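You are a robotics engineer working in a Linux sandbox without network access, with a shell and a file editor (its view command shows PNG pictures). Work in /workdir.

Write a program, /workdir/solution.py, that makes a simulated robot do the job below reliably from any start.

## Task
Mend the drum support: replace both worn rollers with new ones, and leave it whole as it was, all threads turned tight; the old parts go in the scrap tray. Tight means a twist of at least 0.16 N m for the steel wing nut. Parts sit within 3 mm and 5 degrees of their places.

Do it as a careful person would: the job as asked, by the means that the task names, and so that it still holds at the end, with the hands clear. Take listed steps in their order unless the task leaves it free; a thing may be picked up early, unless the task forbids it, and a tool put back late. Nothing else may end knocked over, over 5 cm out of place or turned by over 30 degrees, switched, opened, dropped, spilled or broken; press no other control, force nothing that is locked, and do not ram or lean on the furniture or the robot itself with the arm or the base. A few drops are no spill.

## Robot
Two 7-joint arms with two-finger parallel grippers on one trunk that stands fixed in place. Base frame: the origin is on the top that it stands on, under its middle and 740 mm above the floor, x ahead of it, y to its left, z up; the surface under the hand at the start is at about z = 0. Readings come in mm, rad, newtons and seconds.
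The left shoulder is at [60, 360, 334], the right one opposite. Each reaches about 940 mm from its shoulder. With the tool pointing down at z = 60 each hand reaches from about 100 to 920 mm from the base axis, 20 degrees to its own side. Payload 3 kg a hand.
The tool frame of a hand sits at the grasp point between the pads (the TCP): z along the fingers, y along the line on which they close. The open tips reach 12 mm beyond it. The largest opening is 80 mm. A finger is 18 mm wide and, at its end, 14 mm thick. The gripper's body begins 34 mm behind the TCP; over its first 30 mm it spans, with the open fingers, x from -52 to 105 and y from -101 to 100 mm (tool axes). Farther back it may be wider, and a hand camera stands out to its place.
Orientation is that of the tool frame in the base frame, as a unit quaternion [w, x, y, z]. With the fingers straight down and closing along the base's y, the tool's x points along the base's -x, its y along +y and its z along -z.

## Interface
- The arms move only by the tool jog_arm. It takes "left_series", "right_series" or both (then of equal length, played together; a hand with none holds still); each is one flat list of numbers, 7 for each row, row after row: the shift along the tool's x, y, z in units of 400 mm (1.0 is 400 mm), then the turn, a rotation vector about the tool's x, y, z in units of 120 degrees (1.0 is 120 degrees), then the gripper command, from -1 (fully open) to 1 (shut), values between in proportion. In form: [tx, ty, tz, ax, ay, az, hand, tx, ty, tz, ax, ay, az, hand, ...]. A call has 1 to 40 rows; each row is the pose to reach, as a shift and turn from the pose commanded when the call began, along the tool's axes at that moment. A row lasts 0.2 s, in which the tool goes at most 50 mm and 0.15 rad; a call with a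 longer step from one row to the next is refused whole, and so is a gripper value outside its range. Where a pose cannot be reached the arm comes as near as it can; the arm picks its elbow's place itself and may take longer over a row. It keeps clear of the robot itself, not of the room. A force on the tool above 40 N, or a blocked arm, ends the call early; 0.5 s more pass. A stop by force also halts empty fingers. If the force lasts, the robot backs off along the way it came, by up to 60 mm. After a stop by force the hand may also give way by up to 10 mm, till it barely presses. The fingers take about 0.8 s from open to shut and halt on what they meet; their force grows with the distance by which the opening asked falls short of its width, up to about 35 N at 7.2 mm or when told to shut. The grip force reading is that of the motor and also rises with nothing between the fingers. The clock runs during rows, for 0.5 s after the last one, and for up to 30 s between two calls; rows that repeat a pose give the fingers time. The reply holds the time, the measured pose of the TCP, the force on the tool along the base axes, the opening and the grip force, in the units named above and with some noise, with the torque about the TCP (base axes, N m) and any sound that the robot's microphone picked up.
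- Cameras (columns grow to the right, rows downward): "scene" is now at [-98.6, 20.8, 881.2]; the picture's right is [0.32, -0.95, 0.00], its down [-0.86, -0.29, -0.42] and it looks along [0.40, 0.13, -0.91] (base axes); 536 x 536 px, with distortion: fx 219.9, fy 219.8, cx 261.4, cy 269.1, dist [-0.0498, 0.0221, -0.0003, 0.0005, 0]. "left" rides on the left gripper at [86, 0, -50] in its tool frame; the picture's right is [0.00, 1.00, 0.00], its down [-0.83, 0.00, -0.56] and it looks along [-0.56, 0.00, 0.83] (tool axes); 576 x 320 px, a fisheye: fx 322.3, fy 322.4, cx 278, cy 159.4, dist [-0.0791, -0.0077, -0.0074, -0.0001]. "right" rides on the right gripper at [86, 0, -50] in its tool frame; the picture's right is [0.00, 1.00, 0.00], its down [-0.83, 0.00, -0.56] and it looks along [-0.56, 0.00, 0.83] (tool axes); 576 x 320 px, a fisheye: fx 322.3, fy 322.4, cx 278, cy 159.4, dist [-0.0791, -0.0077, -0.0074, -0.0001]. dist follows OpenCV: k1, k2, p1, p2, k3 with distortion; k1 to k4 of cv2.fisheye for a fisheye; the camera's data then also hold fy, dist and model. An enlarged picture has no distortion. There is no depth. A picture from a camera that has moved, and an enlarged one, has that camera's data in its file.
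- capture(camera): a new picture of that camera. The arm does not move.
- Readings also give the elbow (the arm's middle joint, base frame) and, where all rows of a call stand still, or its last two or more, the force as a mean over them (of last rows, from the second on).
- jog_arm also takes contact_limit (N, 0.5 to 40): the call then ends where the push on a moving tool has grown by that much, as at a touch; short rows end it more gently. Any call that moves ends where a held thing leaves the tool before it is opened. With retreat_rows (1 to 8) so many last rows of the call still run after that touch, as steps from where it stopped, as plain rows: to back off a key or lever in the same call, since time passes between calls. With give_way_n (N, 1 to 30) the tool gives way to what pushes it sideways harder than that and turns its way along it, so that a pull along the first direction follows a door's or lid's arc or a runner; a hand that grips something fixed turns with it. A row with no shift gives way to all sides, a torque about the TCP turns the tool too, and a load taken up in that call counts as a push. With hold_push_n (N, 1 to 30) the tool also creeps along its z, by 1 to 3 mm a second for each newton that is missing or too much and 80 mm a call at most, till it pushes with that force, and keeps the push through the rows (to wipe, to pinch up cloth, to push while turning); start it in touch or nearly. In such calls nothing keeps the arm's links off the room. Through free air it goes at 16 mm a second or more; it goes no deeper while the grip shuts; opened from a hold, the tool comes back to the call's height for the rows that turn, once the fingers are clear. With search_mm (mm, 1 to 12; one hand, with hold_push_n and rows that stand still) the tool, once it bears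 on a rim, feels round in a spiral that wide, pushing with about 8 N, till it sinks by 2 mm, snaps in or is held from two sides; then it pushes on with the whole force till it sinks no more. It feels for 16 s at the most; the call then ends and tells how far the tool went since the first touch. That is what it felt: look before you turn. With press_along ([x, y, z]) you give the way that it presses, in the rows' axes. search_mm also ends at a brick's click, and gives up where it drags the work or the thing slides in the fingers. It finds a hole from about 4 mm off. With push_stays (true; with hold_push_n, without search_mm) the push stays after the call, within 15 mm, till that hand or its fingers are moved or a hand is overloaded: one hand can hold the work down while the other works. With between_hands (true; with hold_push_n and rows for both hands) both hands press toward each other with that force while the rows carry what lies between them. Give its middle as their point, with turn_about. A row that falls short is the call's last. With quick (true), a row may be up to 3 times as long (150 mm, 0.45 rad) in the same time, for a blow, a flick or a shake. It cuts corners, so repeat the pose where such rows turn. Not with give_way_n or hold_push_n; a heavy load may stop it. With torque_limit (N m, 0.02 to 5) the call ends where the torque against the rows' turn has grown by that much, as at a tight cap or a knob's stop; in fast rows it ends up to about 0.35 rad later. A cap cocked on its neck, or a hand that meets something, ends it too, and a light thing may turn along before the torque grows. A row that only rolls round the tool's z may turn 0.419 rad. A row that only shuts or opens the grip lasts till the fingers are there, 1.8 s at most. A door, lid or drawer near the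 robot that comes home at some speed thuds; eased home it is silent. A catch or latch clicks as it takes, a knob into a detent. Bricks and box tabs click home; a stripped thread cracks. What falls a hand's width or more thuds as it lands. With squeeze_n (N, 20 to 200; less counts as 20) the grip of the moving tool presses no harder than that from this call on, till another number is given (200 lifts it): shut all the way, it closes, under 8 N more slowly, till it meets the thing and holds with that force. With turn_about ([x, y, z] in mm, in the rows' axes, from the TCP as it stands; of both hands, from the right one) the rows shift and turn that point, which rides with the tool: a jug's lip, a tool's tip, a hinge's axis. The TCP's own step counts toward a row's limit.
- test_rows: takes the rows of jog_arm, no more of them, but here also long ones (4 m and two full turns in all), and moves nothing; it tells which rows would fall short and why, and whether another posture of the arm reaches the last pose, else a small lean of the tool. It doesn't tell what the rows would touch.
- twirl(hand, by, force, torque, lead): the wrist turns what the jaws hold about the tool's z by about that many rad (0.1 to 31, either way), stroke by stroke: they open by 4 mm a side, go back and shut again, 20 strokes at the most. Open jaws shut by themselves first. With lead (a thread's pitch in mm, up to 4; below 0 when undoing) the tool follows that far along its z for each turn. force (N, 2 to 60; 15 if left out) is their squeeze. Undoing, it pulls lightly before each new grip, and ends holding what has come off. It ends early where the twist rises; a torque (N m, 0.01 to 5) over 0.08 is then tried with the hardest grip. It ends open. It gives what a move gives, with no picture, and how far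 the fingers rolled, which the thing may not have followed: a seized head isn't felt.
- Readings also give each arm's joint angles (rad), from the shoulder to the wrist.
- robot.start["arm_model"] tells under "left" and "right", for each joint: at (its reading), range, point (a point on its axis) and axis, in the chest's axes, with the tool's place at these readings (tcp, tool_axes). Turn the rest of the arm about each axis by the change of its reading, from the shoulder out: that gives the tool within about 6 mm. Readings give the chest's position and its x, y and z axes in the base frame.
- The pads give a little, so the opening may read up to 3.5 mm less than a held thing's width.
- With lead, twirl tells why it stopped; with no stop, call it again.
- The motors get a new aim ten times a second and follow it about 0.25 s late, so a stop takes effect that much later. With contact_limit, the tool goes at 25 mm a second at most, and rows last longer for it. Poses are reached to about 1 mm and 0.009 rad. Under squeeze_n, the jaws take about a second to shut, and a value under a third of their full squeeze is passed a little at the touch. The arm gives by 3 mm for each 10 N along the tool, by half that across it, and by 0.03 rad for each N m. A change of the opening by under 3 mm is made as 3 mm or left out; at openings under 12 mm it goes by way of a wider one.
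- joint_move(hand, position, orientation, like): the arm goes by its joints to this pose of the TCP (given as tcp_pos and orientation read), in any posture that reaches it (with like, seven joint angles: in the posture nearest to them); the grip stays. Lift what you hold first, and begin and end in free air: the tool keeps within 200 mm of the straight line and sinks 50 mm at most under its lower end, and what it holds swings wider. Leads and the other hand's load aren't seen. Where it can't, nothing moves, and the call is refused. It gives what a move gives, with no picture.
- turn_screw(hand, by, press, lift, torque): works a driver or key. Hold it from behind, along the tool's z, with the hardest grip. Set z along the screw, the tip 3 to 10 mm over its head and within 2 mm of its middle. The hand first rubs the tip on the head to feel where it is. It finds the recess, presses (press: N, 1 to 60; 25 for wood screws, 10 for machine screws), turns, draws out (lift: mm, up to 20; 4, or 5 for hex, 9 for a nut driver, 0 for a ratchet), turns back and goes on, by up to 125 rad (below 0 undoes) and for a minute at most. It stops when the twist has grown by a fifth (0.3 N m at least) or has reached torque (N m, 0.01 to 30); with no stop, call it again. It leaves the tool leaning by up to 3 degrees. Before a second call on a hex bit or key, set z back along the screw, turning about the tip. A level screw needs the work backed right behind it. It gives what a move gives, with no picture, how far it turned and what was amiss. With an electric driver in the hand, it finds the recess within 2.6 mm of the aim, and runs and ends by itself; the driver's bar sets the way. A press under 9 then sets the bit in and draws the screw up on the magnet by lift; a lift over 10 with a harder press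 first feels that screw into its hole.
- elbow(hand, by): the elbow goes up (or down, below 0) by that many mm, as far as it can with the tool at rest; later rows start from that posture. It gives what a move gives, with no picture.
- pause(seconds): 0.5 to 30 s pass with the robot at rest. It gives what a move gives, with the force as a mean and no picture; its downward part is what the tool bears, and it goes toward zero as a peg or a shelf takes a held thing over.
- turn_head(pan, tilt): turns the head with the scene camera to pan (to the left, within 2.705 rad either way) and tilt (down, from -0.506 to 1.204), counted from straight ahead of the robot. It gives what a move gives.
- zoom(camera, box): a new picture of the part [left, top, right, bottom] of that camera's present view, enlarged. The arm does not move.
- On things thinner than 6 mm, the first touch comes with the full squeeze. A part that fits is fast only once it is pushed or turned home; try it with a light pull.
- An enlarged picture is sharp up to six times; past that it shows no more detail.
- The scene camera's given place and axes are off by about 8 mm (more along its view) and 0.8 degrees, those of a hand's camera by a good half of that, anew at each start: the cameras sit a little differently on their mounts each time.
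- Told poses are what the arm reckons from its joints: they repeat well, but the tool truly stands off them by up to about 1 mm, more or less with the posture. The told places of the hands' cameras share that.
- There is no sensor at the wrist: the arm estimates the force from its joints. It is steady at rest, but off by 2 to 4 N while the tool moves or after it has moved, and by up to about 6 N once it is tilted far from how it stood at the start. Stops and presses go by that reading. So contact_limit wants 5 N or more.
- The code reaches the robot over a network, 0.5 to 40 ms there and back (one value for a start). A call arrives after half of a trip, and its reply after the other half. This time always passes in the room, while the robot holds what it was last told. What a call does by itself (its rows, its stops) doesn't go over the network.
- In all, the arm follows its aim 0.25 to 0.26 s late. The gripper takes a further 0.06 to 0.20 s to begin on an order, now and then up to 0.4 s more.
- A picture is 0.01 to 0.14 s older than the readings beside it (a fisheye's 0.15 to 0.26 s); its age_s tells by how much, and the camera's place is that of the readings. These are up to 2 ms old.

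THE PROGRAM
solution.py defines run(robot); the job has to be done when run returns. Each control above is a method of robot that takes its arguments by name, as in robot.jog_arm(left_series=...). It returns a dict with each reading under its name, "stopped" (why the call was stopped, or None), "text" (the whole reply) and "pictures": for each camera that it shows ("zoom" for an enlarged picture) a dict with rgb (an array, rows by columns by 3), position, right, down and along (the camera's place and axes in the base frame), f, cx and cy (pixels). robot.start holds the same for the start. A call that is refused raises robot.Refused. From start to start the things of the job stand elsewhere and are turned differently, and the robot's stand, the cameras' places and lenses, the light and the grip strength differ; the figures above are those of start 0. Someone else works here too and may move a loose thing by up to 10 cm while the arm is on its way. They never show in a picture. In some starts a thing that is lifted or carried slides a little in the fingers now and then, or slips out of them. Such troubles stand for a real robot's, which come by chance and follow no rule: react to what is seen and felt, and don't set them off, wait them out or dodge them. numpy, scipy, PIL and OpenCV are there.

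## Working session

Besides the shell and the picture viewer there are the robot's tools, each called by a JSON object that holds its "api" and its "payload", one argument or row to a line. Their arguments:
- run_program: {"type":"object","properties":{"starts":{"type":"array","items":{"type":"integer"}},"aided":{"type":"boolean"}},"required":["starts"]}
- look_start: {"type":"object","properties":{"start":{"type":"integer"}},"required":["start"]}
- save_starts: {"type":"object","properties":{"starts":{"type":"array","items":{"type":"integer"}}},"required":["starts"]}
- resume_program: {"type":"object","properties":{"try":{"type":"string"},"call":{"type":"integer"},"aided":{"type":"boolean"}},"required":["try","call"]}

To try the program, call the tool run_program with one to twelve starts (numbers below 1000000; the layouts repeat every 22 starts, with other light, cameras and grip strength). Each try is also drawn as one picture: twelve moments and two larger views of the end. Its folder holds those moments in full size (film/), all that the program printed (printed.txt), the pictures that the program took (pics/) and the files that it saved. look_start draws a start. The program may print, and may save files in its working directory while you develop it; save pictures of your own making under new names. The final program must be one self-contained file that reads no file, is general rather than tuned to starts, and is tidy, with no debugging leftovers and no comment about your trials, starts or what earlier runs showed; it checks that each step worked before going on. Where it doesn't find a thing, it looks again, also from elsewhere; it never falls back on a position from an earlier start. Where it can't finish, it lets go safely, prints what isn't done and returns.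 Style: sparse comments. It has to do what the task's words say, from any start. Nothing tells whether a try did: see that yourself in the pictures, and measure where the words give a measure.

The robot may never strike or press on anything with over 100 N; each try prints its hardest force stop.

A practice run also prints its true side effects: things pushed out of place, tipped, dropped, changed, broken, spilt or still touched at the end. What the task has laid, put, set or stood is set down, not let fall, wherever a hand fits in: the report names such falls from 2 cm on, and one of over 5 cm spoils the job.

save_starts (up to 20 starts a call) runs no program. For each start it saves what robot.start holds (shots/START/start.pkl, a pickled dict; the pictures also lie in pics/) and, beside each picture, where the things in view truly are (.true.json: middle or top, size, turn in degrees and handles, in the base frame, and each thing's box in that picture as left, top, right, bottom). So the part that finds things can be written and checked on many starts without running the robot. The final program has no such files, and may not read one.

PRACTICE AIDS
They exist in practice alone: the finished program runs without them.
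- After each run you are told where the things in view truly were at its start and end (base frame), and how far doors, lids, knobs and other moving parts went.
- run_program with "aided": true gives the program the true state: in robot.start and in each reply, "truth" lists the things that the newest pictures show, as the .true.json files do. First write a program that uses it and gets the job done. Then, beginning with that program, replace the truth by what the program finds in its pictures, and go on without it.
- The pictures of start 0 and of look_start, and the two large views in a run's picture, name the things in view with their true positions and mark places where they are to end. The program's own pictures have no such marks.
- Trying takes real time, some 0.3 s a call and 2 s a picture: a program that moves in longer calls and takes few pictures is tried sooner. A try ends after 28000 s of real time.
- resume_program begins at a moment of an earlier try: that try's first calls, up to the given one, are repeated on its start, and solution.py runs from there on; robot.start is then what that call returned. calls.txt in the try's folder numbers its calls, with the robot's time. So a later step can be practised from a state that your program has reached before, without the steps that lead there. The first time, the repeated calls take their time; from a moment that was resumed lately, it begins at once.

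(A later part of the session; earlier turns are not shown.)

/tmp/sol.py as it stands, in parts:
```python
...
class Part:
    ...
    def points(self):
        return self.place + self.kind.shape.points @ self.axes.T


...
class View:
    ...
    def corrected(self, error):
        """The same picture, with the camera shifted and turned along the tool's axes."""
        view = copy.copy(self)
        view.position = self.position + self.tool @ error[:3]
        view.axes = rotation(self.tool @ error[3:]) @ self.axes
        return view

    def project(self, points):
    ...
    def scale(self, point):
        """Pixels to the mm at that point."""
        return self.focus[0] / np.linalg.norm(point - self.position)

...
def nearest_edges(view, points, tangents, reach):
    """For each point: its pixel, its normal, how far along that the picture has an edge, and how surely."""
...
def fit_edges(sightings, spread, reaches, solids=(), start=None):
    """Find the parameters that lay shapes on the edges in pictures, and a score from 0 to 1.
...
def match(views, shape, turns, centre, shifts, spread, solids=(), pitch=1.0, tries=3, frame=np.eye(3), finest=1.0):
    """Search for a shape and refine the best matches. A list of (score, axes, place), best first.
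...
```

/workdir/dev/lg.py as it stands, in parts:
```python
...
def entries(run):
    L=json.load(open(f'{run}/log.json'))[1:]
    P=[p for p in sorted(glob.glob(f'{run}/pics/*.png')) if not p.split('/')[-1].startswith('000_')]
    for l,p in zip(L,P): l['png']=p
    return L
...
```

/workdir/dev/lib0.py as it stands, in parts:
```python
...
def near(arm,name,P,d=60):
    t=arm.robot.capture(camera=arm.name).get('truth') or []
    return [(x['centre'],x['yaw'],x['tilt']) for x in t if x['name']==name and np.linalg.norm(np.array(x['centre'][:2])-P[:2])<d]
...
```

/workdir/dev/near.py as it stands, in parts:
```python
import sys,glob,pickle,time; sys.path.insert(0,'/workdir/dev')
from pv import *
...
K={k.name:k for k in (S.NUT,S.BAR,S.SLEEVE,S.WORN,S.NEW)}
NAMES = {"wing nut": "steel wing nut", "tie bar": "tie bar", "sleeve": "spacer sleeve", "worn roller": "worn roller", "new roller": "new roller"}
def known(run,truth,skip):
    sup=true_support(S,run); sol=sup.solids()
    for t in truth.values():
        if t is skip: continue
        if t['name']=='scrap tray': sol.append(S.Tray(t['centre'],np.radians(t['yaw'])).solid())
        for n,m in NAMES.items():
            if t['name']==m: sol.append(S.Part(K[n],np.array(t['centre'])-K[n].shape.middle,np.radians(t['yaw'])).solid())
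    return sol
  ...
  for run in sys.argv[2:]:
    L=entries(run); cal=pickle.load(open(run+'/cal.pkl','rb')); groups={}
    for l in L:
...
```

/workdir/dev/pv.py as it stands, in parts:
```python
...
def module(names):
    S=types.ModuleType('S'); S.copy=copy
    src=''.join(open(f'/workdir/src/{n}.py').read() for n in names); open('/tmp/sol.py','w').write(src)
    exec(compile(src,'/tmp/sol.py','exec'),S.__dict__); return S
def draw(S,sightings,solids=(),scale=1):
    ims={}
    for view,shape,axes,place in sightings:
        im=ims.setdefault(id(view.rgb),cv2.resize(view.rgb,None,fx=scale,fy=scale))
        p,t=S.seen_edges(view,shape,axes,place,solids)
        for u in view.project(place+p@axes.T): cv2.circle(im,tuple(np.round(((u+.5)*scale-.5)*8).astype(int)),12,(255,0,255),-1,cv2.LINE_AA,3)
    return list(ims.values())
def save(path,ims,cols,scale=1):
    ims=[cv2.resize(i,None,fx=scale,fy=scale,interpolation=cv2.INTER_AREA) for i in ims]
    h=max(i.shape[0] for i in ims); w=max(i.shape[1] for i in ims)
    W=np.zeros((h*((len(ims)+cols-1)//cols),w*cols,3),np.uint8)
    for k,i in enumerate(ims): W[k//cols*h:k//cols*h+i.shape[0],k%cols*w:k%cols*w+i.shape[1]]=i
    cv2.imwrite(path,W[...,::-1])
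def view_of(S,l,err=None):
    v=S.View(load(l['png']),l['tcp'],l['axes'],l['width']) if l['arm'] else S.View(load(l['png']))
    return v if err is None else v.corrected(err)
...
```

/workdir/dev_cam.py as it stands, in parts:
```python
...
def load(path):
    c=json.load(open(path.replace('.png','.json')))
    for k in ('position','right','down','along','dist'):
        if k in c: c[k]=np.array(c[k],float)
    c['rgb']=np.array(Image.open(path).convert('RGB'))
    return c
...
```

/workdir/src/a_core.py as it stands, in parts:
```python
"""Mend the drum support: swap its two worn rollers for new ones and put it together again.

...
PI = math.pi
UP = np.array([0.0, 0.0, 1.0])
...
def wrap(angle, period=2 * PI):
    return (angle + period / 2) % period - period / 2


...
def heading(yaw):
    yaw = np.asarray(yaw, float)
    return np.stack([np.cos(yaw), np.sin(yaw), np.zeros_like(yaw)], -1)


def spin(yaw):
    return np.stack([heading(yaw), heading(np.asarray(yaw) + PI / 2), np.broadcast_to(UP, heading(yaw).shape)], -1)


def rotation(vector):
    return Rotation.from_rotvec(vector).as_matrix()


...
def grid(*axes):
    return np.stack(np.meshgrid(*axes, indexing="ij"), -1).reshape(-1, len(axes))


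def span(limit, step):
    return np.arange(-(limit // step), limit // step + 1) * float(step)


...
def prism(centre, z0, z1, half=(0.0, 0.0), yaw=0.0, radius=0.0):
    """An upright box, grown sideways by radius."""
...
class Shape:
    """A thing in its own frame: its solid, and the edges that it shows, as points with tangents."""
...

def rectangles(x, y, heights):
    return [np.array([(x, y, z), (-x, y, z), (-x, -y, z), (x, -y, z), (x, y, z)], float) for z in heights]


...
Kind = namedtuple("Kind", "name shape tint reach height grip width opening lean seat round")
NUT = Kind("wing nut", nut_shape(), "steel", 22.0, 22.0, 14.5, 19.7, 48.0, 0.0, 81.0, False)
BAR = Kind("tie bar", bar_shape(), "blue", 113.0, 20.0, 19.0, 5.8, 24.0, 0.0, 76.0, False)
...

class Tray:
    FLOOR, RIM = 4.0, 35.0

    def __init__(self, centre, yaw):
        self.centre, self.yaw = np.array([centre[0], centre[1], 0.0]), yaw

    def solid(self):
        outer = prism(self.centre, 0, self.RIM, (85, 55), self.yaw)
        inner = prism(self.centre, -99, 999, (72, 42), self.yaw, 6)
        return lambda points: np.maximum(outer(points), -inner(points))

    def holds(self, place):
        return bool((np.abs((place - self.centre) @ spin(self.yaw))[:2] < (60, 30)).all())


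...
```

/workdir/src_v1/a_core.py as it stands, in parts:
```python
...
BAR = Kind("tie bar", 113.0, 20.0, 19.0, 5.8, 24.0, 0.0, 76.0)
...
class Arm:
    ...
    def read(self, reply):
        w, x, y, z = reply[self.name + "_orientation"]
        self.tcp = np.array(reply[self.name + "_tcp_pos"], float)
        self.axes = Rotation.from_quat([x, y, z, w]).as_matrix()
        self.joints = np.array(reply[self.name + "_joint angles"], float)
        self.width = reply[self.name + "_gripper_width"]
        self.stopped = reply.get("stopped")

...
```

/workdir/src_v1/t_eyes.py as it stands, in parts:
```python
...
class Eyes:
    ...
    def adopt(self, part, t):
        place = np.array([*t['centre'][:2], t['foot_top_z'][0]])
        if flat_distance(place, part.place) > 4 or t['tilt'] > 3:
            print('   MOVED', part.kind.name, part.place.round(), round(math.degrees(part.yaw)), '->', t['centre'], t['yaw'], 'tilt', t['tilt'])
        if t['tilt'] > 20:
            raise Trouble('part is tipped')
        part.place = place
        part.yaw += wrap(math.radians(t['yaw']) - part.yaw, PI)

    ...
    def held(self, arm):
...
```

```bash
cd /workdir && python - <<'E'
import re
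p='src/a_core.py'; s=open(p).read()
s=s.replace('''def rectangles(x, y, heights):
    return [np.array([(x, y, z), (-x, y, z), (-x, -y, z), (x, -y, z), (x, y, z)], float) for z in heights]
''','''def rectangles(x, y, heights, rounding=0.01):
    angles = (np.arange(4)[:, None] + np.linspace(0.001, 0.999, 5)).ravel()[np.r_[:20, 0]] * PI / 2
    line = heading(angles) * rounding + np.sign(heading(angles)) * (x - rounding, y - rounding, 0)
    return [line + UP * z for z in heights]
''')
s=s.replace('''class Tray:
    FLOOR, RIM = 4.0, 35.0
''','''class Tray:
    FLOOR, RIM = 4.0, 35.0
    SHAPE = Shape(prism((0, 0), 0, 1), rectangles(88, 58, [RIM], 14) + rectangles(82.5, 52.5, [RIM], 9), step=4)
''')
s=s.replace("outer = prism(self.centre, 0, self.RIM, (85, 55), self.yaw)","outer = prism(self.centre, 0, self.RIM, (76, 46), self.yaw, 12)")
open(p,'w').write(s)
E
cat > dev/look1.py <<'E'
import sys; sys.path.insert(0,'/workdir/dev')
from near import *
S=module(['a_core','c_view','c_tint']); 
import near; near.S=S; K={k.name:k for k in (S.NUT,S.BAR,S.SLEEVE,S.WORN,S.NEW)}; near.K=K
rng=np.random.default_rng(0); mode=sys.argv[1]; ims=[]
for run in sys.argv[2:]:
    L=entries(run); cal=pickle.load(open(run+'/cal.pkl','rb'))
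    for l in L:
        if l['tag']!=mode: continue
        v=view_of(S,l,cal[l['arm']]); t0=time.time(); truth={(t['name'],*t['centre']):t for t in l['truth'] if 'centre' in t}
        if mode=='tray':
            t=[t for t in l['truth'] if t['name']=='scrap tray']
            if not t: continue
            t=t[0]; held=[x for x in truth.values() if x['name']=='worn roller' and x['centre'][2]>80]
            sol=known(run,truth,t); sh=S.Tray.SHAPE
            c=np.array([*t['centre'][:2],35.])+rng.uniform(-12,12,3)*(1,1,0)
            r=S.match([v],sh,S.spin(np.radians(t['yaw'])+rng.uniform(-.05,.05)+S.span(.1,.025)),c,S.grid(S.span(24,2),S.span(24,2),[0]),[4,4,.3,.003,.003,.05],sol,pitch=1.5)
            sc,R,pl=r[0]; print(run[5:],l['arm'],(pl-t['centre'])[:2].round(1),np.degrees(S.wrap(np.arctan2(R[1,0],R[0,0])-np.radians(t['yaw']),np.pi)).round(1),[round(x[0],2) for x in r],round(time.time()-t0,1))
            ims+=draw(S,[(v,sh,R,pl)],sol)
            continue
        k=K[l['part'][0]]; c=np.array(l['tcp'] if mode=='held' else l['part'][1])
        t=min([t for t in truth.values() if t['name']==NAMES[k.name]],key=lambda t:np.linalg.norm(t['centre']-c),default=None)
        if t is None: continue
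        foot=np.array([*t['centre'][:2],t['foot_top_z'][0]]); yaw=np.radians(t['yaw'])
        if mode in('spot','close'):
            play=24 if mode=='spot' else 6; sol=known(run,truth,t)
            turns=S.spin(yaw+rng.uniform(-.08,.08)+(S.span(0,1) if k.round else S.span(.36,.12) if k.name=='wing nut' else S.span(.12,.02)))
            r=S.match([v],k.shape,turns,foot+k.shape.middle+rng.uniform(-.6,.6,3)*(play,play,0),S.grid(S.span(play,1.5),S.span(play,1.5),[0]),[4,4,.3,.003,.003,.1],sol,pitch=1.0)
            sc,R,pl=r[0]; print(run[5:],l['arm'],k.name,(pl-foot).round(1),'' if k.round else np.degrees(S.wrap(np.arctan2(R[1,0],R[0,0])-yaw,np.pi)).round(1),[round(x[0],2) for x in r],round(time.time()-t0,1))
        else:
            F=S.spin(l['pose'][3]); nominal=np.array(l['tcp'])-S.UP*k.grip-F[:,0]*2*(l['pose'][4]>.1)
            turns=np.array([S.rotation(F[:,1]*a) for a in S.span(.3,.1)])@S.spin(yaw); sol=[]
            r=S.match([v],k.shape,turns,nominal+k.shape.middle,S.grid(S.span(9,1),[0],S.span(9,1))@F.T,[3,.6,3,.01,.1,.03],pitch=.6,frame=F,finest=.6)
            sc,R,pl=r[0]; print(run[5:],l['arm'],k.name,'vs nominal',((pl-nominal)@F).round(1),'truth',((foot-nominal)@F).round(1),'tilt',np.degrees((F.T@R)[0,2]).round(1),t['tilt'],[round(x[0],2) for x in r],round(time.time()-t0,1))
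        ims+=draw(S,[(v,k.shape,R,pl)],sol)
save(f'/tmp/{mode}.png',ims[:24],6 if mode in('close','held') else 3,.5 if mode in('close','held') else 1)
E
export OMP_NUM_THREADS=1 OPENBLAS_NUM_THREADS=1; python dev/look1.py tray runs/019_start{0,1,4,12,14}; python dev/look1.py close runs/019_start{0,1,4} ;  python dev/look1.py spot runs/019_start{0,1}; python dev/look1.py held runs/019_start{0,1,4}
```

```text
019_start0 left [ 0.2 -0.4] 0.1 [0.45, 0.41, 0.31] 0.4
019_start0 left [ 0.1 -0.5] -0.1 [0.63, 0.54, 0.51] 0.2
019_start1 left [0.9 1.6] 0.3 [0.61, 0.5, 0.36] 0.3
019_start1 left [0.4 1.5] 0.3 [0.6, 0.47, 0.46] 0.3
019_start4 left [-0.6 -0.1] -0.0 [0.73, 0.59, 0.57] 0.3
019_start4 left [-0.5 -0.2] -0.0 [0.66, 0.55, 0.41] 0.4
019_start12 left [1.1 1.5] -0.3 [0.66, 0.56, 0.53] 0.2
019_start12 left [1.9 0.7] -0.2 [0.57, 0.47, 0.45] 0.3
019_start14 left [1.2 0.1] -0.1 [0.62, 0.48, 0.29] 0.2
019_start14 left [0.3 0.5] -0.0 [0.61, 0.5, 0.47] 0.2
019_start0 left worn roller [-0.3  0.5  0.8]  [0.71, 0.18, 0.14] 0.2
019_start0 left worn roller [-0.2  0.4  0.8]  [0.72, 0.14, 0.13] 0.2
019_start0 left new roller [-0.3  0.1  0.4]  [0.7, 0.18, 0.14] 0.2
019_start0 left new roller [-1.1 -0.1  0.4]  [0.72, 0.17, 0.13] 0.2
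019_start0 left sleeve [0.  0.3 0.2]  [0.71, 0.2, 0.14] 0.2
019_start0 left sleeve [-0.6 -0.2  0.3]  [0.69, 0.18, 0.13] 0.2
019_start0 left tie bar [-1.   0.7  0.2] 0.1 [0.61, 0.61, 0.54] 0.2
019_start0 left wing nut [-0.8  1.2  0.1] -0.6 [0.58, 0.16, 0.15] 0.2
019_start0 left wing nut [-0.3 -0.3  0.1] -0.4 [0.52, 0.31, 0.14] 0.1
019_start1 left worn roller [1.2 0.9 0.7]  [0.68, 0.15, 0.14] 0.2
019_start1 left worn roller [1.1 0.3 0.5]  [0.65, 0.16, 0.15] 0.2
019_start1 left new roller [0.3 0.3 0.5]  [0.73, 0.19, 0.17] 0.1
019_start1 left new roller [1.  0.8 0.5]  [0.74, 0.16, 0.15] 0.1
019_start1 left sleeve [1.  1.  0.2]  [0.73, 0.19, 0.14] 0.2
019_start1 left sleeve [1.  0.9 0.1]  [0.69, 0.21, 0.14] 0.2
019_start1 left tie bar [ 0.1  1.  -0.1] -0.0 [0.71, 0.71, 0.62] 0.3
019_start1 left wing nut [1.4 1.5 0.1] 0.4 [0.56, 0.18, 0.17] 0.2
019_start1 left wing nut [1.5 0.6 0. ] -0.4 [0.63, 0.2, 0.19] 0.2
019_start4 left worn roller [-0.5  0.3  0.5]  [0.75, 0.75, 0.16] 0.2
019_start4 left worn roller [-1.1  0.6  0.5]  [0.76, 0.75, 0.15] 0.2
019_start4 left new roller [-0.7  1.4  0.4]  [0.75, 0.21, 0.16] 0.2
019_start4 left new roller [-0.7  1.3  0.4]  [0.72, 0.2, 0.18] 0.2
019_start4 left sleeve [-0.1 -0.   0.2]  [0.76, 0.23, 0.23] 0.2
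019_start4 left sleeve [-0.3  1.1  0.1]  [0.76, 0.22, 0.19] 0.2
019_start4 left tie bar [-0.   1.3 -0.2] -0.2 [0.7, 0.7, 0.69] 0.2
019_start4 left wing nut [-0.7  0.5  0. ] -0.2 [0.63, 0.21, 0.16] 0.2
019_start4 left wing nut [-0.8  0.5  0.1] 0.3 [0.55, 0.19, 0.18] 0.2
019_start0 left worn roller [-0.4  0.1  0.1]  [0.46, 0.16, 0.12] 0.1
019_start0 left worn roller [-0.5 -0.   0.2]  [0.45, 0.18, 0.17] 0.1
019_start0 left new roller [-0.5  0.   0. ]  [0.57, 0.19, 0.15] 0.1
019_start0 left new roller [-1.  -0.3 -0.1]  [0.53, 0.17, 0.16] 0.1
019_start0 left sleeve [-0.2  0.9 -0.2]  [0.41, 0.12, 0.1] 0.1
019_start0 left sleeve [-0.7  0.7 -0.2]  [0.36, 0.22, 0.14] 0.1
019_start0 left tie bar [-0.   1.7  0. ] 0.1 [0.56, 0.52, 0.5] 0.7
019_start0 left wing nut [0.1 1.4 0. ] 1.4 [0.29, 0.16, 0.11] 0.1
019_start0 left wing nut [-0.8  0.3 -0. ] -0.1 [0.31, 0.22, 0.17] 0.1
019_start1 left worn roller [0.8 0.2 0.2]  [0.54, 0.16, 0.15] 0.1
019_start1 left worn roller [1.2 0.6 0.2]  [0.47, 0.16, 0.14] 0.1
019_start1 left new roller [-0.2  0.5 -0. ]  [0.69, 0.19, 0.18] 0.1
019_start1 left new roller [1.1 1.2 0.1]  [0.6, 0.17, 0.15] 0.1
019_start1 left sleeve [ 1.2  1.7 -0.1]  [0.52, 0.15, 0.13] 0.1
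019_start1 left sleeve [ 1.1  1.3 -0.1]  [0.56, 0.2, 0.12] 0.1
019_start1 left tie bar [ 0.6  1.6 -0.2] -0.1 [0.64, 0.64, 0.56] 0.9
019_start1 left wing nut [ 1.3  1.8 -0. ] 0.6 [0.4, 0.17, 0.16] 0.1
019_start1 left wing nut [1.2 0.3 0. ] -0.4 [0.41, 0.15, 0.14] 0.1
019_start0 left wing nut vs nominal [ 0.3  0.6 -0.1] truth [-0.7 -0.4  0.1] tilt -0.6 0 [0.51, 0.51, 0.5] 0.2
019_start0 left wing nut vs nominal [-0.4  0.  -0.1] truth [-0.1 -0.3 -0.6] tilt -0.8 0 [0.52, 0.52, 0.52] 0.2
019_start0 left tie bar vs nominal [ 3.4 -0.9  0. ] truth [ 0.4  0.2 -0.2] tilt 0.3 0 [0.52, 0.5, 0.4] 0.2
019_start0 left sleeve vs nominal [-1.  -0.7  2.1] truth [-0.9 -0.6  0.4] tilt -0.2 1 [0.7, 0.69, 0.69] 0.2
019_start0 left sleeve vs nominal [-2.5 -0.2  1.2] truth [-1.7  0.5 -0.5] tilt -0.6 1 [0.65, 0.65, 0.65] 0.2
019_start0 left worn roller vs nominal [-0.5  0.5  1.2] truth [-0.7  0.1 -0.4] tilt -0.1 0 [0.71, 0.71, 0.71] 0.1
019_start0 left worn roller vs nominal [-0.5  0.2  1. ] truth [-0.6 -0.4 -0.1] tilt 0.1 0 [0.69, 0.69, 0.68] 0.1
019_start0 left worn roller vs nominal [0.5 0.3 1. ] truth [0.3 0.3 0.3] tilt 0.1 0 [0.64, 0.64, 0.64] 0.1
019_start0 left worn roller vs nominal [-0.2  0.4  1. ] truth [-0.7 -0.4  0.3] tilt 0.0 0 [0.63, 0.63, 0.63] 0.1
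019_start0 left new roller vs nominal [-0.4  0.3  1.2] truth [-0.1  0.4  0.2] tilt -0.3 0 [0.68, 0.68, 0.67] 0.1
019_start0 left new roller vs nominal [-1.2  0.4  0.9] truth [-1.4  0.1 -0.6] tilt 0.0 1 [0.66, 0.66, 0.66] 0.1
019_start0 left sleeve vs nominal [-1.1 -0.2  1.1] truth [-0.1  0.2  0.3] tilt -0.0 0 [0.69, 0.69, 0.69] 0.2
019_start0 left sleeve vs nominal [-0.9 -0.2  1. ] truth [ 0.3 -0.   0.3] tilt -0.0 0 [0.68, 0.68, 0.68] 0.2
019_start0 left tie bar vs nominal [ 2.8 -0.9  0.4] truth [0.6 0.6 1. ] tilt 0.2 0 [0.53, 0.51, 0.49] 0.2
019_start0 left wing nut vs nominal [1.1 0.3 0.3] truth [ 1.   0.1 -0.6] tilt -0.5 0 [0.54, 0.54, 0.54] 0.2
019_start0 left wing nut vs nominal [ 0.4 -1.1 -0. ] truth [ 0.3  0.1 -0.7] tilt -1.1 0 [0.42, 0.41, 0.41] 0.2
019_start1 left wing nut vs nominal [ 1.2 -0.1  0.1] truth [-0.6  0.4  0.4] tilt -0.6 0 [0.59, 0.58, 0.58] 0.2
019_start1 left wing nut vs nominal [2.2 0.4 0.6] truth [ 0.1 -0.3  0.8] tilt -0.7 0 [0.59, 0.59, 0.58] 0.2
019_start1 left tie bar vs nominal [ 2.  -0.1 -0.1] truth [ 0.9 -0.1 -0.5] tilt -0.6 0 [0.58, 0.58, 0.55] 0.2
019_start1 left sleeve vs nominal [1.1 0.1 0.8] truth [-0.4  0.1  0.1] tilt -0.2 0 [0.7, 0.7, 0.7] 0.2
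019_start1 left sleeve vs nominal [ 0.8 -0.6  0.6] truth [-0.4 -0.1 -0.5] tilt -0.1 0 [0.72, 0.72, 0.72] 0.2
019_start1 left worn roller vs nominal [ 1.6 -0.3  0.6] truth [ 0.7  0.9 -0.4] tilt -0.2 0 [0.76, 0.75, 0.75] 0.1
019_start1 left worn roller vs nominal [-0.7  0.4  0.9] truth [ 0.4 -0.6  0.2] tilt 0.2 0 [0.73, 0.72, 0.72] 0.1
019_start1 left worn roller vs nominal [-1.8  0.4  0.6] truth [-0.3  0.  -0.3] tilt 0.0 0 [0.65, 0.65, 0.65] 0.1
019_start1 left worn roller vs nominal [-0.9  0.4  1.1] truth [ 0.6 -0.7 -0.1] tilt -0.0 1 [0.63, 0.62, 0.62] 0.1
019_start1 left new roller vs nominal [-0.4  1.   2. ] truth [ 0.2 -0.2  0.9] tilt -0.0 0 [0.68, 0.68, 0.68] 0.1
019_start1 left new roller vs nominal [-1.5  0.3  0.5] truth [-0.2 -0.4 -0.6] tilt 0.1 0 [0.69, 0.69, 0.69] 0.1
019_start1 left sleeve vs nominal [-2.2 -0.2  1.3] truth [-1.1 -0.2  0.6] tilt -0.1 0 [0.67, 0.67, 0.67] 0.2
019_start1 left sleeve vs nominal [-1.8  0.4  0.8] truth [-0.5 -0.5  0.4] tilt 0.3 0 [0.69, 0.69, 0.69] 0.2
019_start1 left tie bar vs nominal [-2.3 -0.5  0.1] truth [ 0.2 -0.8 -0.3] tilt -0.5 0 [0.62, 0.57, 0.52] 0.2
019_start1 left wing nut vs nominal [ 0.6 -0.5 -0.4] truth [-0.8  0.  -0.1] tilt -0.9 0 [0.56, 0.56, 0.55] 0.2
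019_start1 left wing nut vs nominal [ 0.6 -0.2 -0. ] truth [ 0.9 -0.1 -0.2] tilt -0.7 1 [0.49, 0.49, 0.47] 0.2
019_start4 left wing nut vs nominal [ 4.8  1.1 -3.1] truth [ 0.9 -0.2 -0.2] tilt -3.0 0 [0.38, 0.26, 0.19] 0.1
019_start4 left wing nut vs nominal [-0.4  0.2 -0.6] truth [-0.3  0.1 -0.4] tilt -0.2 0 [0.57, 0.56, 0.56] 0.2
019_start4 left tie bar vs nominal [-8.1  0.   4.9] truth [ 0.  -0.1 -1.6] tilt 0.9 0 [0.36, 0.36, 0.34] 0.2
019_start4 left sleeve vs nominal [-0.5  1.4  1.2] truth [-0.4  0.3  0.4] tilt -0.1 0 [0.71, 0.71, 0.43] 0.2
019_start4 left sleeve vs nominal [-0.8  1.   1.2] truth [-0.3  0.6  0.4] tilt 0.2 1 [0.73, 0.73, 0.73] 0.2
019_start4 left worn roller vs nominal [0.7 1.  0.2] truth [ 0.2  0.4 -0.8] tilt 0.0 0 [0.73, 0.73, 0.73] 0.1
019_start4 left worn roller vs nominal [-1.5 -0.7 -0.1] truth [-0.5  0.3 -0.9] tilt -0.1 0 [0.71, 0.71, 0.71] 0.1
019_start4 left worn roller vs nominal [-1.4  1.4  0.3] truth [-1.3  0.5 -0.1] tilt 0.1 0 [0.72, 0.72, 0.72] 0.1
019_start4 left worn roller vs nominal [-0.7  1.3  0.7] truth [-0.4  0.3  0.4] tilt 0.1 0 [0.71, 0.71, 0.7] 0.2
019_start4 left new roller vs nominal [-1.6 -0.1  0.7] truth [-0.1 -0.1 -0.2] tilt 0.1 0 [0.68, 0.68, 0.68] 0.1
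019_start4 left new roller vs nominal [-1.5 -0.2  1.2] truth [ 0.1 -0.   0.1] tilt 0.1 0 [0.67, 0.67, 0.66] 0.1
019_start4 left sleeve vs nominal [-1.   0.3  0. ] truth [-0.   0.4 -0.3] tilt 0.0 0 [0.7, 0.7, 0.7] 0.2
019_start4 left sleeve vs nominal [-1.3  0.1  0.3] truth [-0.7  0.   0.2] tilt 0.0 0 [0.7, 0.7, 0.7] 0.2
019_start4 left tie bar vs nominal [-6.9  0.2  4.1] truth [ 1.  -0.3 -0.6] tilt 1.0 0 [0.35, 0.34, 0.32] 0.2
019_start4 left wing nut vs nominal [ 0.5  1.  -0.5] truth [-1.  -0.1 -0.4] tilt -0.5 0 [0.57, 0.57, 0.37] 0.2
019_start4 left wing nut vs nominal [-0.3 -0.7 -0.2] truth [-0.2 -0.1  0.1] tilt -0.3 0 [0.43, 0.43, 0.42] 0.2
```

```bash
cd /workdir && export OMP_NUM_THREADS=1 OPENBLAS_NUM_THREADS=1; python dev/look1.py held runs/019_start4 > /dev/null; python - <<'E'
import cv2,numpy as np
a=cv2.imread('/tmp/held.png'); t=lambda k:a[k//6*288:k//6*288+288,k%6*288:k%6*288+288]
cv2.imwrite('/tmp/m1.png',cv2.resize(np.vstack([np.hstack([t(0),t(1),t(2)]),np.hstack([t(3),t(5),t(13)])]),None,fx=1.7,fy=1.7,interpolation=cv2.INTER_CUBIC))
E
```

```text
(no output)
```

View /tmp/m1.png

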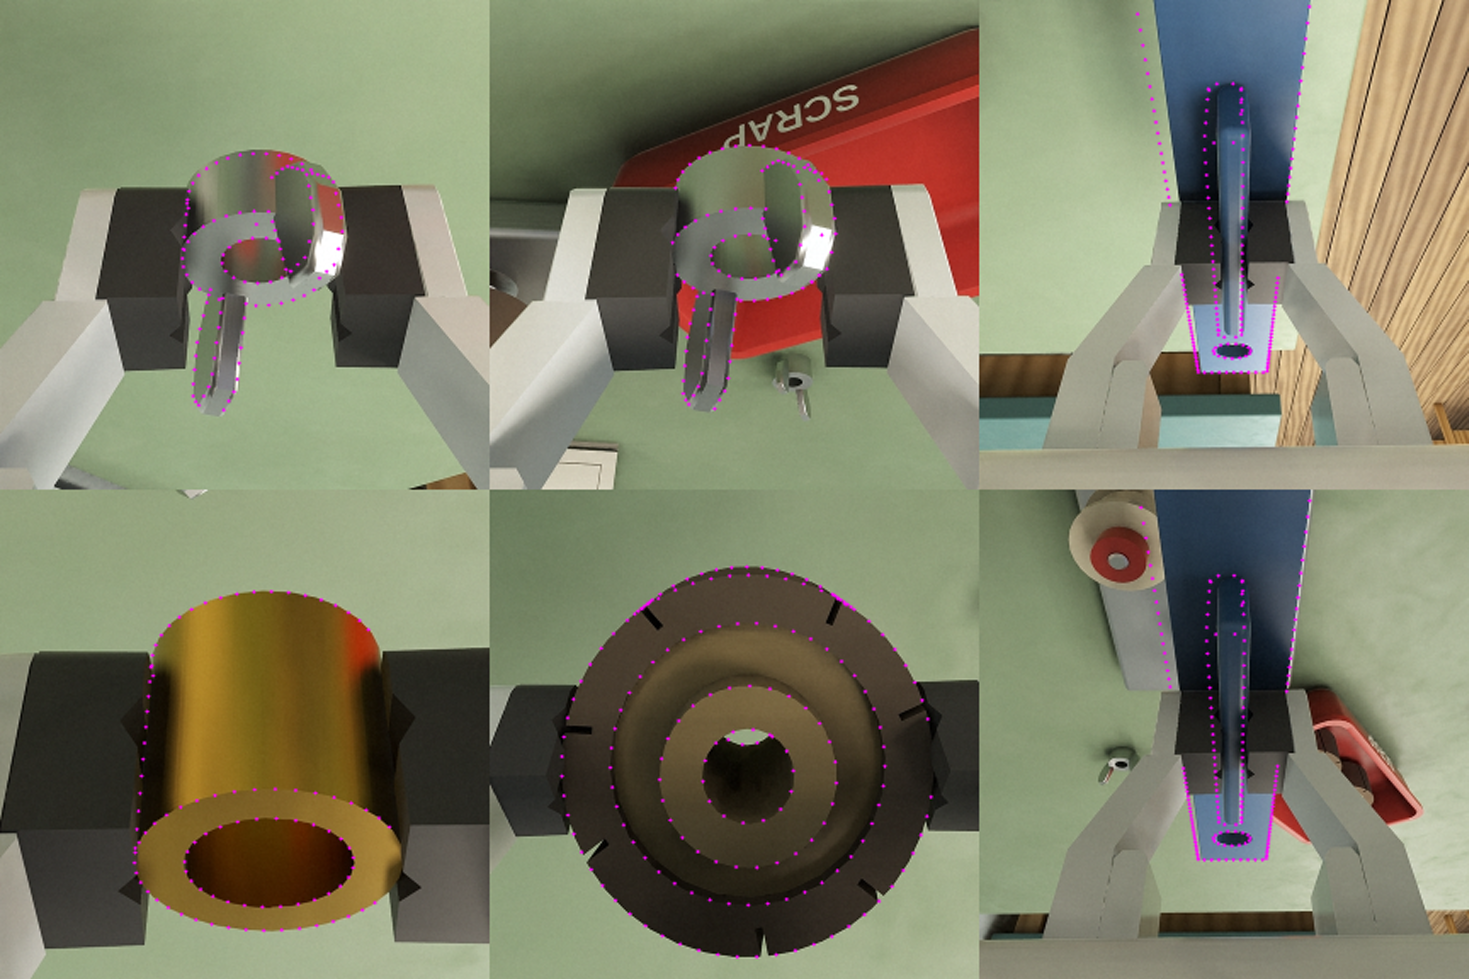

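```bash
cd /workdir && cat > dev/fing.py <<'E'
import sys; sys.path.insert(0,'/workdir/dev')
from near import *
from scipy.optimize import least_squares
S=module(['a_core','c_view','c_tint'])
def finger(p,h):
    x,tip,top,wb,wo,xb=p
    L=[np.array(l,float) for l in ([(x,h+1,tip),(x,h+wo-1,tip)],[(x,h+1,top),(x,h+wo-1,top)],[(x,h+wb,top+1),(x,h+wb,tip-1)],[(x,h+wo,top+1),(x,h+wo,tip-1)],[(-xb,h+1,top),(-xb,h+7,top)])]
    return S.Shape(lambda P:np.full(P.shape[:-1],99.),L+[l*(1,-1,1) for l in L],step=1)
items=[]
for run in sorted(glob.glob('runs/019_*')):
    L=entries(run); cal=pickle.load(open(run+'/cal.pkl','rb'))
    H=[l for l in L if l['tag']=='held' and l['part'][0] in('wing nut','tie bar','sleeve')][:4]
    for l in H:
        v=view_of(S,l,cal[l['arm']]); v.hand=[]; items.append((run,l,v))
ims=[]
for run,l,v in items[::4]:
    ims+=draw(S,[(v,finger((9,12,-6,10,14,9),l['width']/2),v.tool,v.tcp)])
save('/tmp/m1.png',ims,3,.9)
E
python dev/fing.py
```

```text
(no output)
```

View /tmp/m1.png

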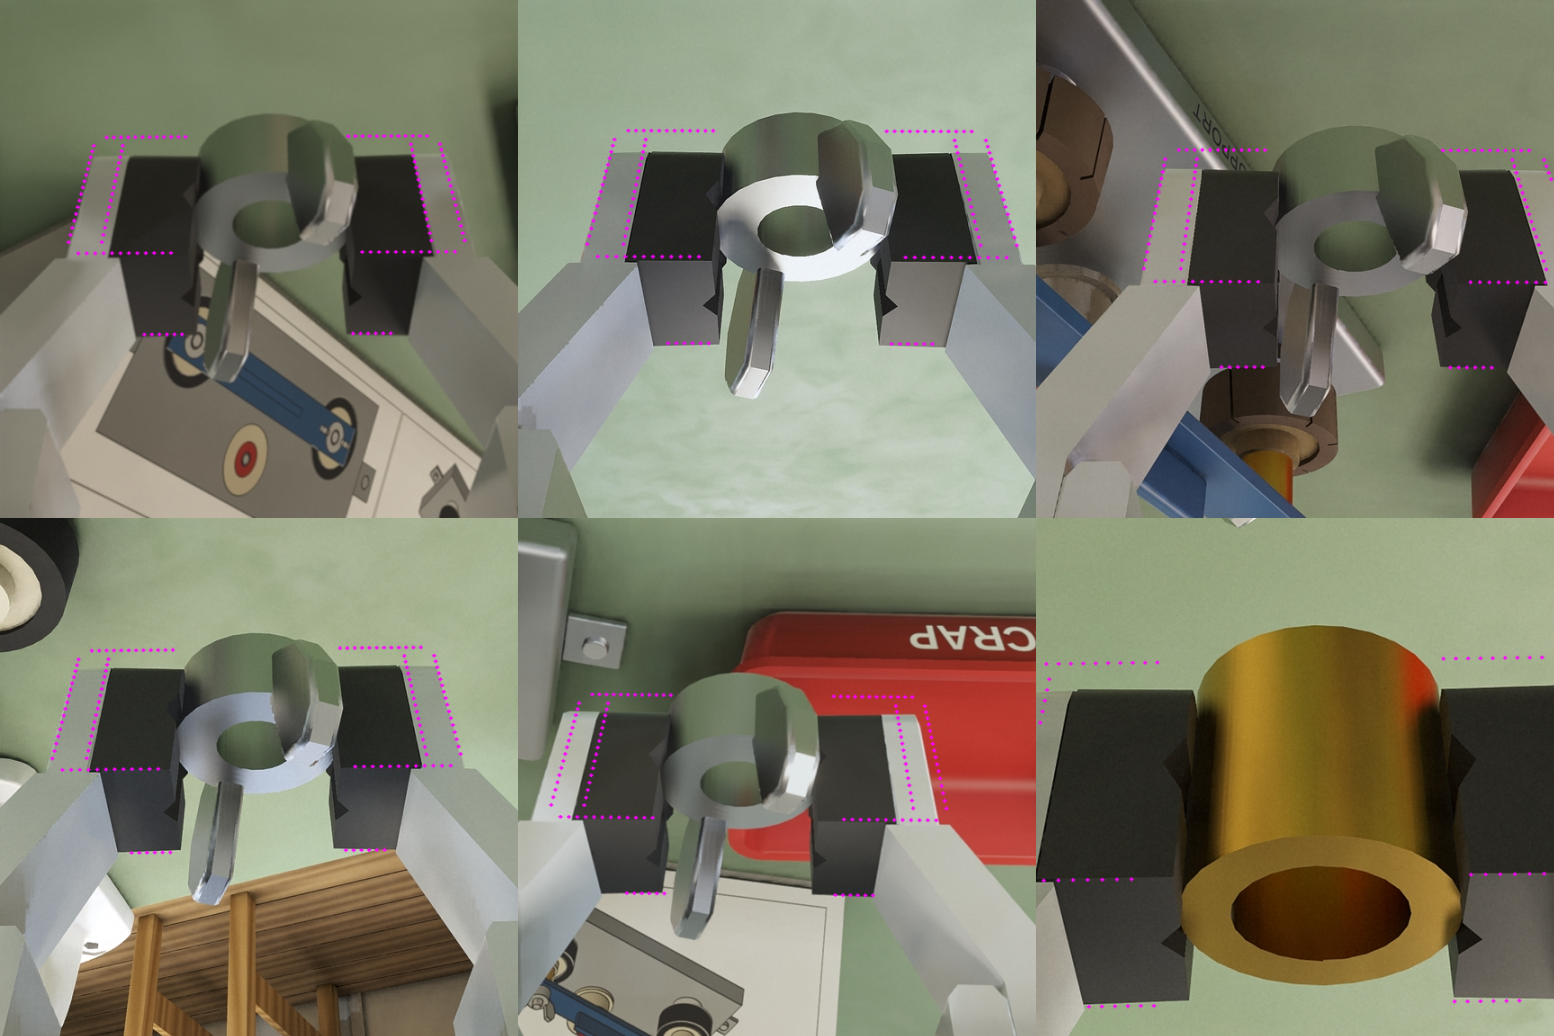

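```bash
cd /workdir && cat >> dev/fing.py <<'E'
runs=sorted({r for r,_,_ in items}); p0=np.array([9,8,-6,10,14,9.])
def sight(f):
    return [(v.corrected(np.r_[f[6+3*runs.index(r):9+3*runs.index(r)],0,0,0]),finger(p0+f[:6],l['width']/2),v.tool,v.tcp) for r,l,v in items]
f=np.zeros(6+3*len(runs)); spread=np.r_[.05,2,2,2,2,.05,[1,1,1]*len(runs)]
for reach in (2,1.5,1,.7,.5,.5):
    T=[]
    for v,sh,A,pl in sight(f):
        T.append(S.nearest_edges(v,pl+sh.points@A.T,sh.tangents@A.T,reach))
    def res(g):
        out=[]
        for (v,sh,A,pl),(px,n,e,su) in zip(sight(g),T):
            if len(sh.points)!=len(px): sh.points=sh.points[np.round(np.linspace(0,len(sh.points)-1,len(px))).astype(int)]
            out.append((((v.project(pl+sh.points@A.T)-px)*n).sum(1)-e)/v.scale(pl)*su)
        return np.concatenate(out+[.3*g/spread])
    f=least_squares(res,f,loss='soft_l1',f_scale=.1,max_nfev=6,diff_step=None).x
print((p0+f[:6]).round(2)); print(dict(zip(runs,f[6:].reshape(-1,3).round(2).tolist()))); print(np.abs(res(f)).mean())
save('/tmp/m1.png',draw(S,sight(f)[::4]),3,.9)
E
export OMP_NUM_THREADS=1 OPENBLAS_NUM_THREADS=1; time python dev/fing.py
```

```text
[ 8.64  8.94 -6.07  9.38 14.21  8.95]
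{'runs/019_start0': [-1.9, -0.09, 1.11], 'runs/019_start1': [0.19, 0.05, 0.12], 'runs/019_start12': [-0.44, 0.12, 0.17], 'runs/019_start14': [-0.42, -0.21, -0.03], 'runs/019_start2': [-0.67, 1.58, 0.31], 'runs/019_start4': [-0.98, -1.24, 0.13]}
0.09058753739438952
real	0m9.759s
user	0m8.966s
sys	0m0.750s
```

View /tmp/m1.png

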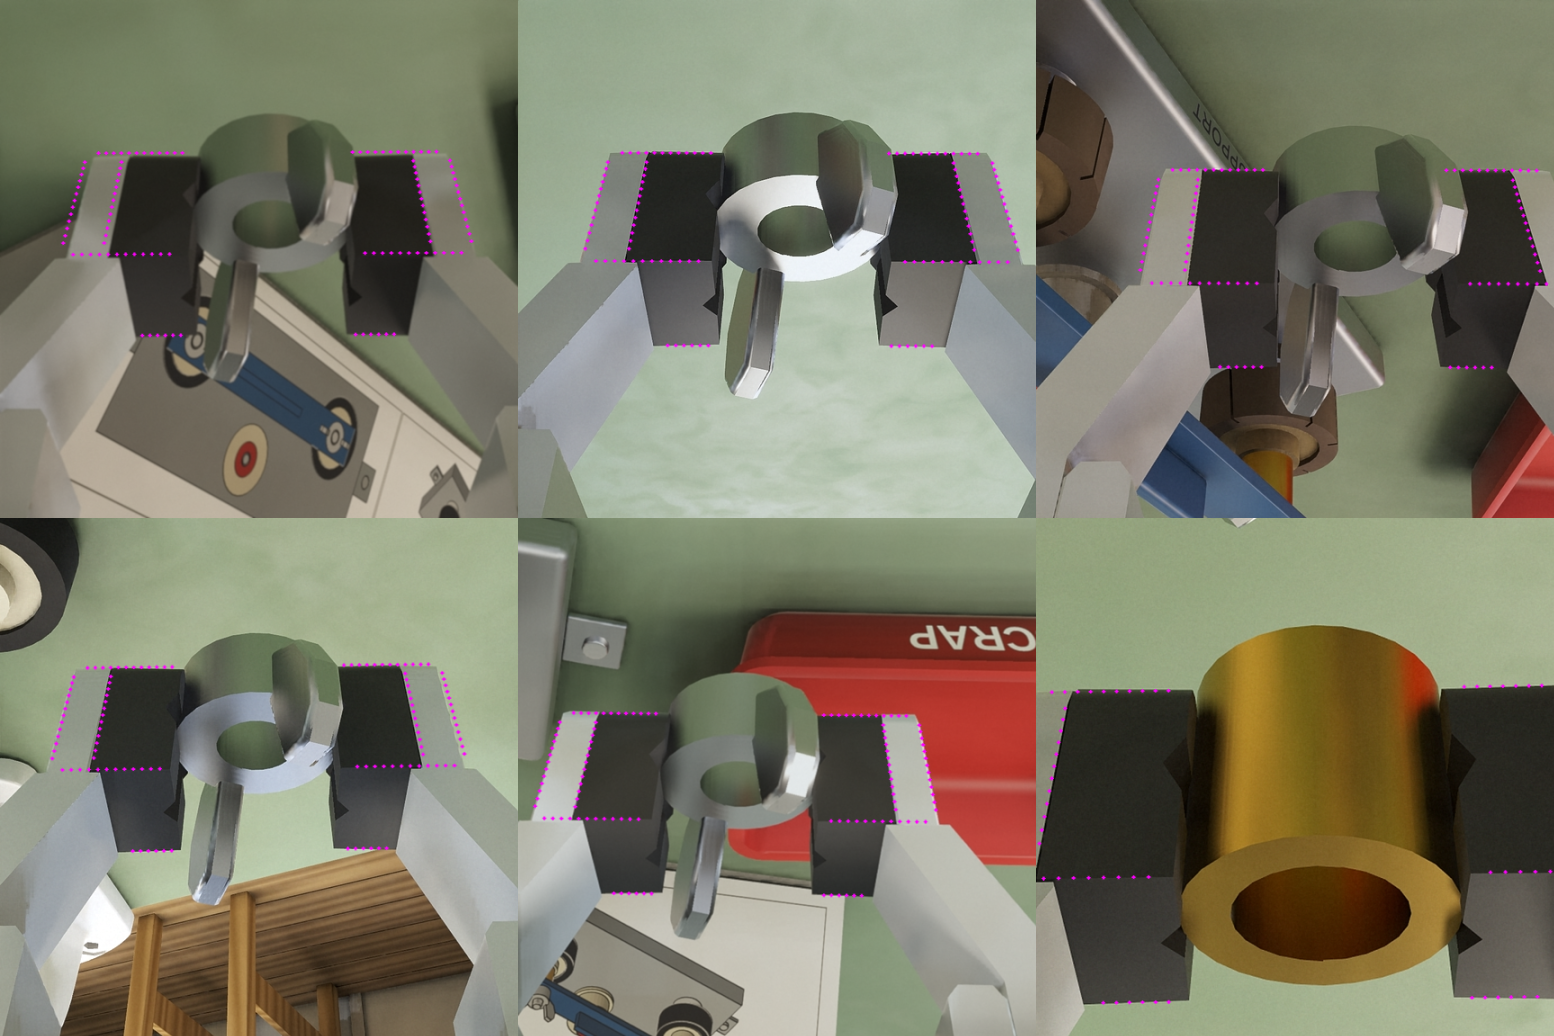

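```bash
cd /workdir && cat > dev/barfit.py <<'E'
import sys; sys.path.insert(0,'/workdir/dev')
from near import *
from scipy.optimize import least_squares
S=module(['a_core','c_view','c_tint'])
items=[]
for run in sorted(glob.glob('runs/019_*')):
    L=entries(run); cal=pickle.load(open(run+'/cal.pkl','rb'))
    for l in L:
        if l['tag'] in('held','close') and l['part'][0]=='tie bar':
            t=[t for t in l['truth'] if t['name']=='tie bar']
            if not t: continue
            t=t[0]; v=view_of(S,l,cal[l['arm']]); foot=np.array([*t['centre'][:2],t['foot_top_z'][0]]); F=S.spin(l['pose'][3]); R=S.spin(np.radians(t['yaw']))
            def sg(f): return [(v,S.BAR.shape,S.rotation(F@f[3:])@R,foot+F@f[:3])]
            best=max((S.fit_edges(sg,[1,1.5,.5,.005,.01,.02],(1.5,1,.7),start=np.array([0,y,0,0,0,0.])) for y in(-1.5,0,1.5)),key=lambda r:r[1])
            _,_,R2,pl=sg(best[0])[0]; items.append((v,R2,pl)); print(run[5:],l['tag'],best[0][:3].round(1),round(best[1],2))
save('/tmp/m1.png',draw(S,[(v,S.BAR.shape,R,pl) for v,R,pl in items[:6]]),3,.9)
E
export OMP_NUM_THREADS=1 OPENBLAS_NUM_THREADS=1; python dev/barfit.py
```

```text
019_start0 held [ 0.1 -1.2  0.5] 0.54
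019_start0 close [-0.1 -1.2  0.3] 0.55
019_start0 held [ 0.  -1.5 -0.3] 0.55
019_start1 held [ 0.4 -0.   0.4] 0.59
019_start1 close [-0.3 -0.6 -0.2] 0.68
019_start1 held [-0.1  0.3  0.2] 0.61
019_start12 held [ 0.1 -0.7  0.5] 0.52
019_start12 close [ 0.2  0.7 -0.1] 0.65
019_start12 held [0.4 0.  0.8] 0.53
019_start14 held [0.  0.5 0.3] 0.61
019_start4 held [-0.3  1.3  1. ] 0.52
019_start4 close [ 0.2  1.  -0. ] 0.67
019_start4 held [-0.   1.6  0. ] 0.62
```

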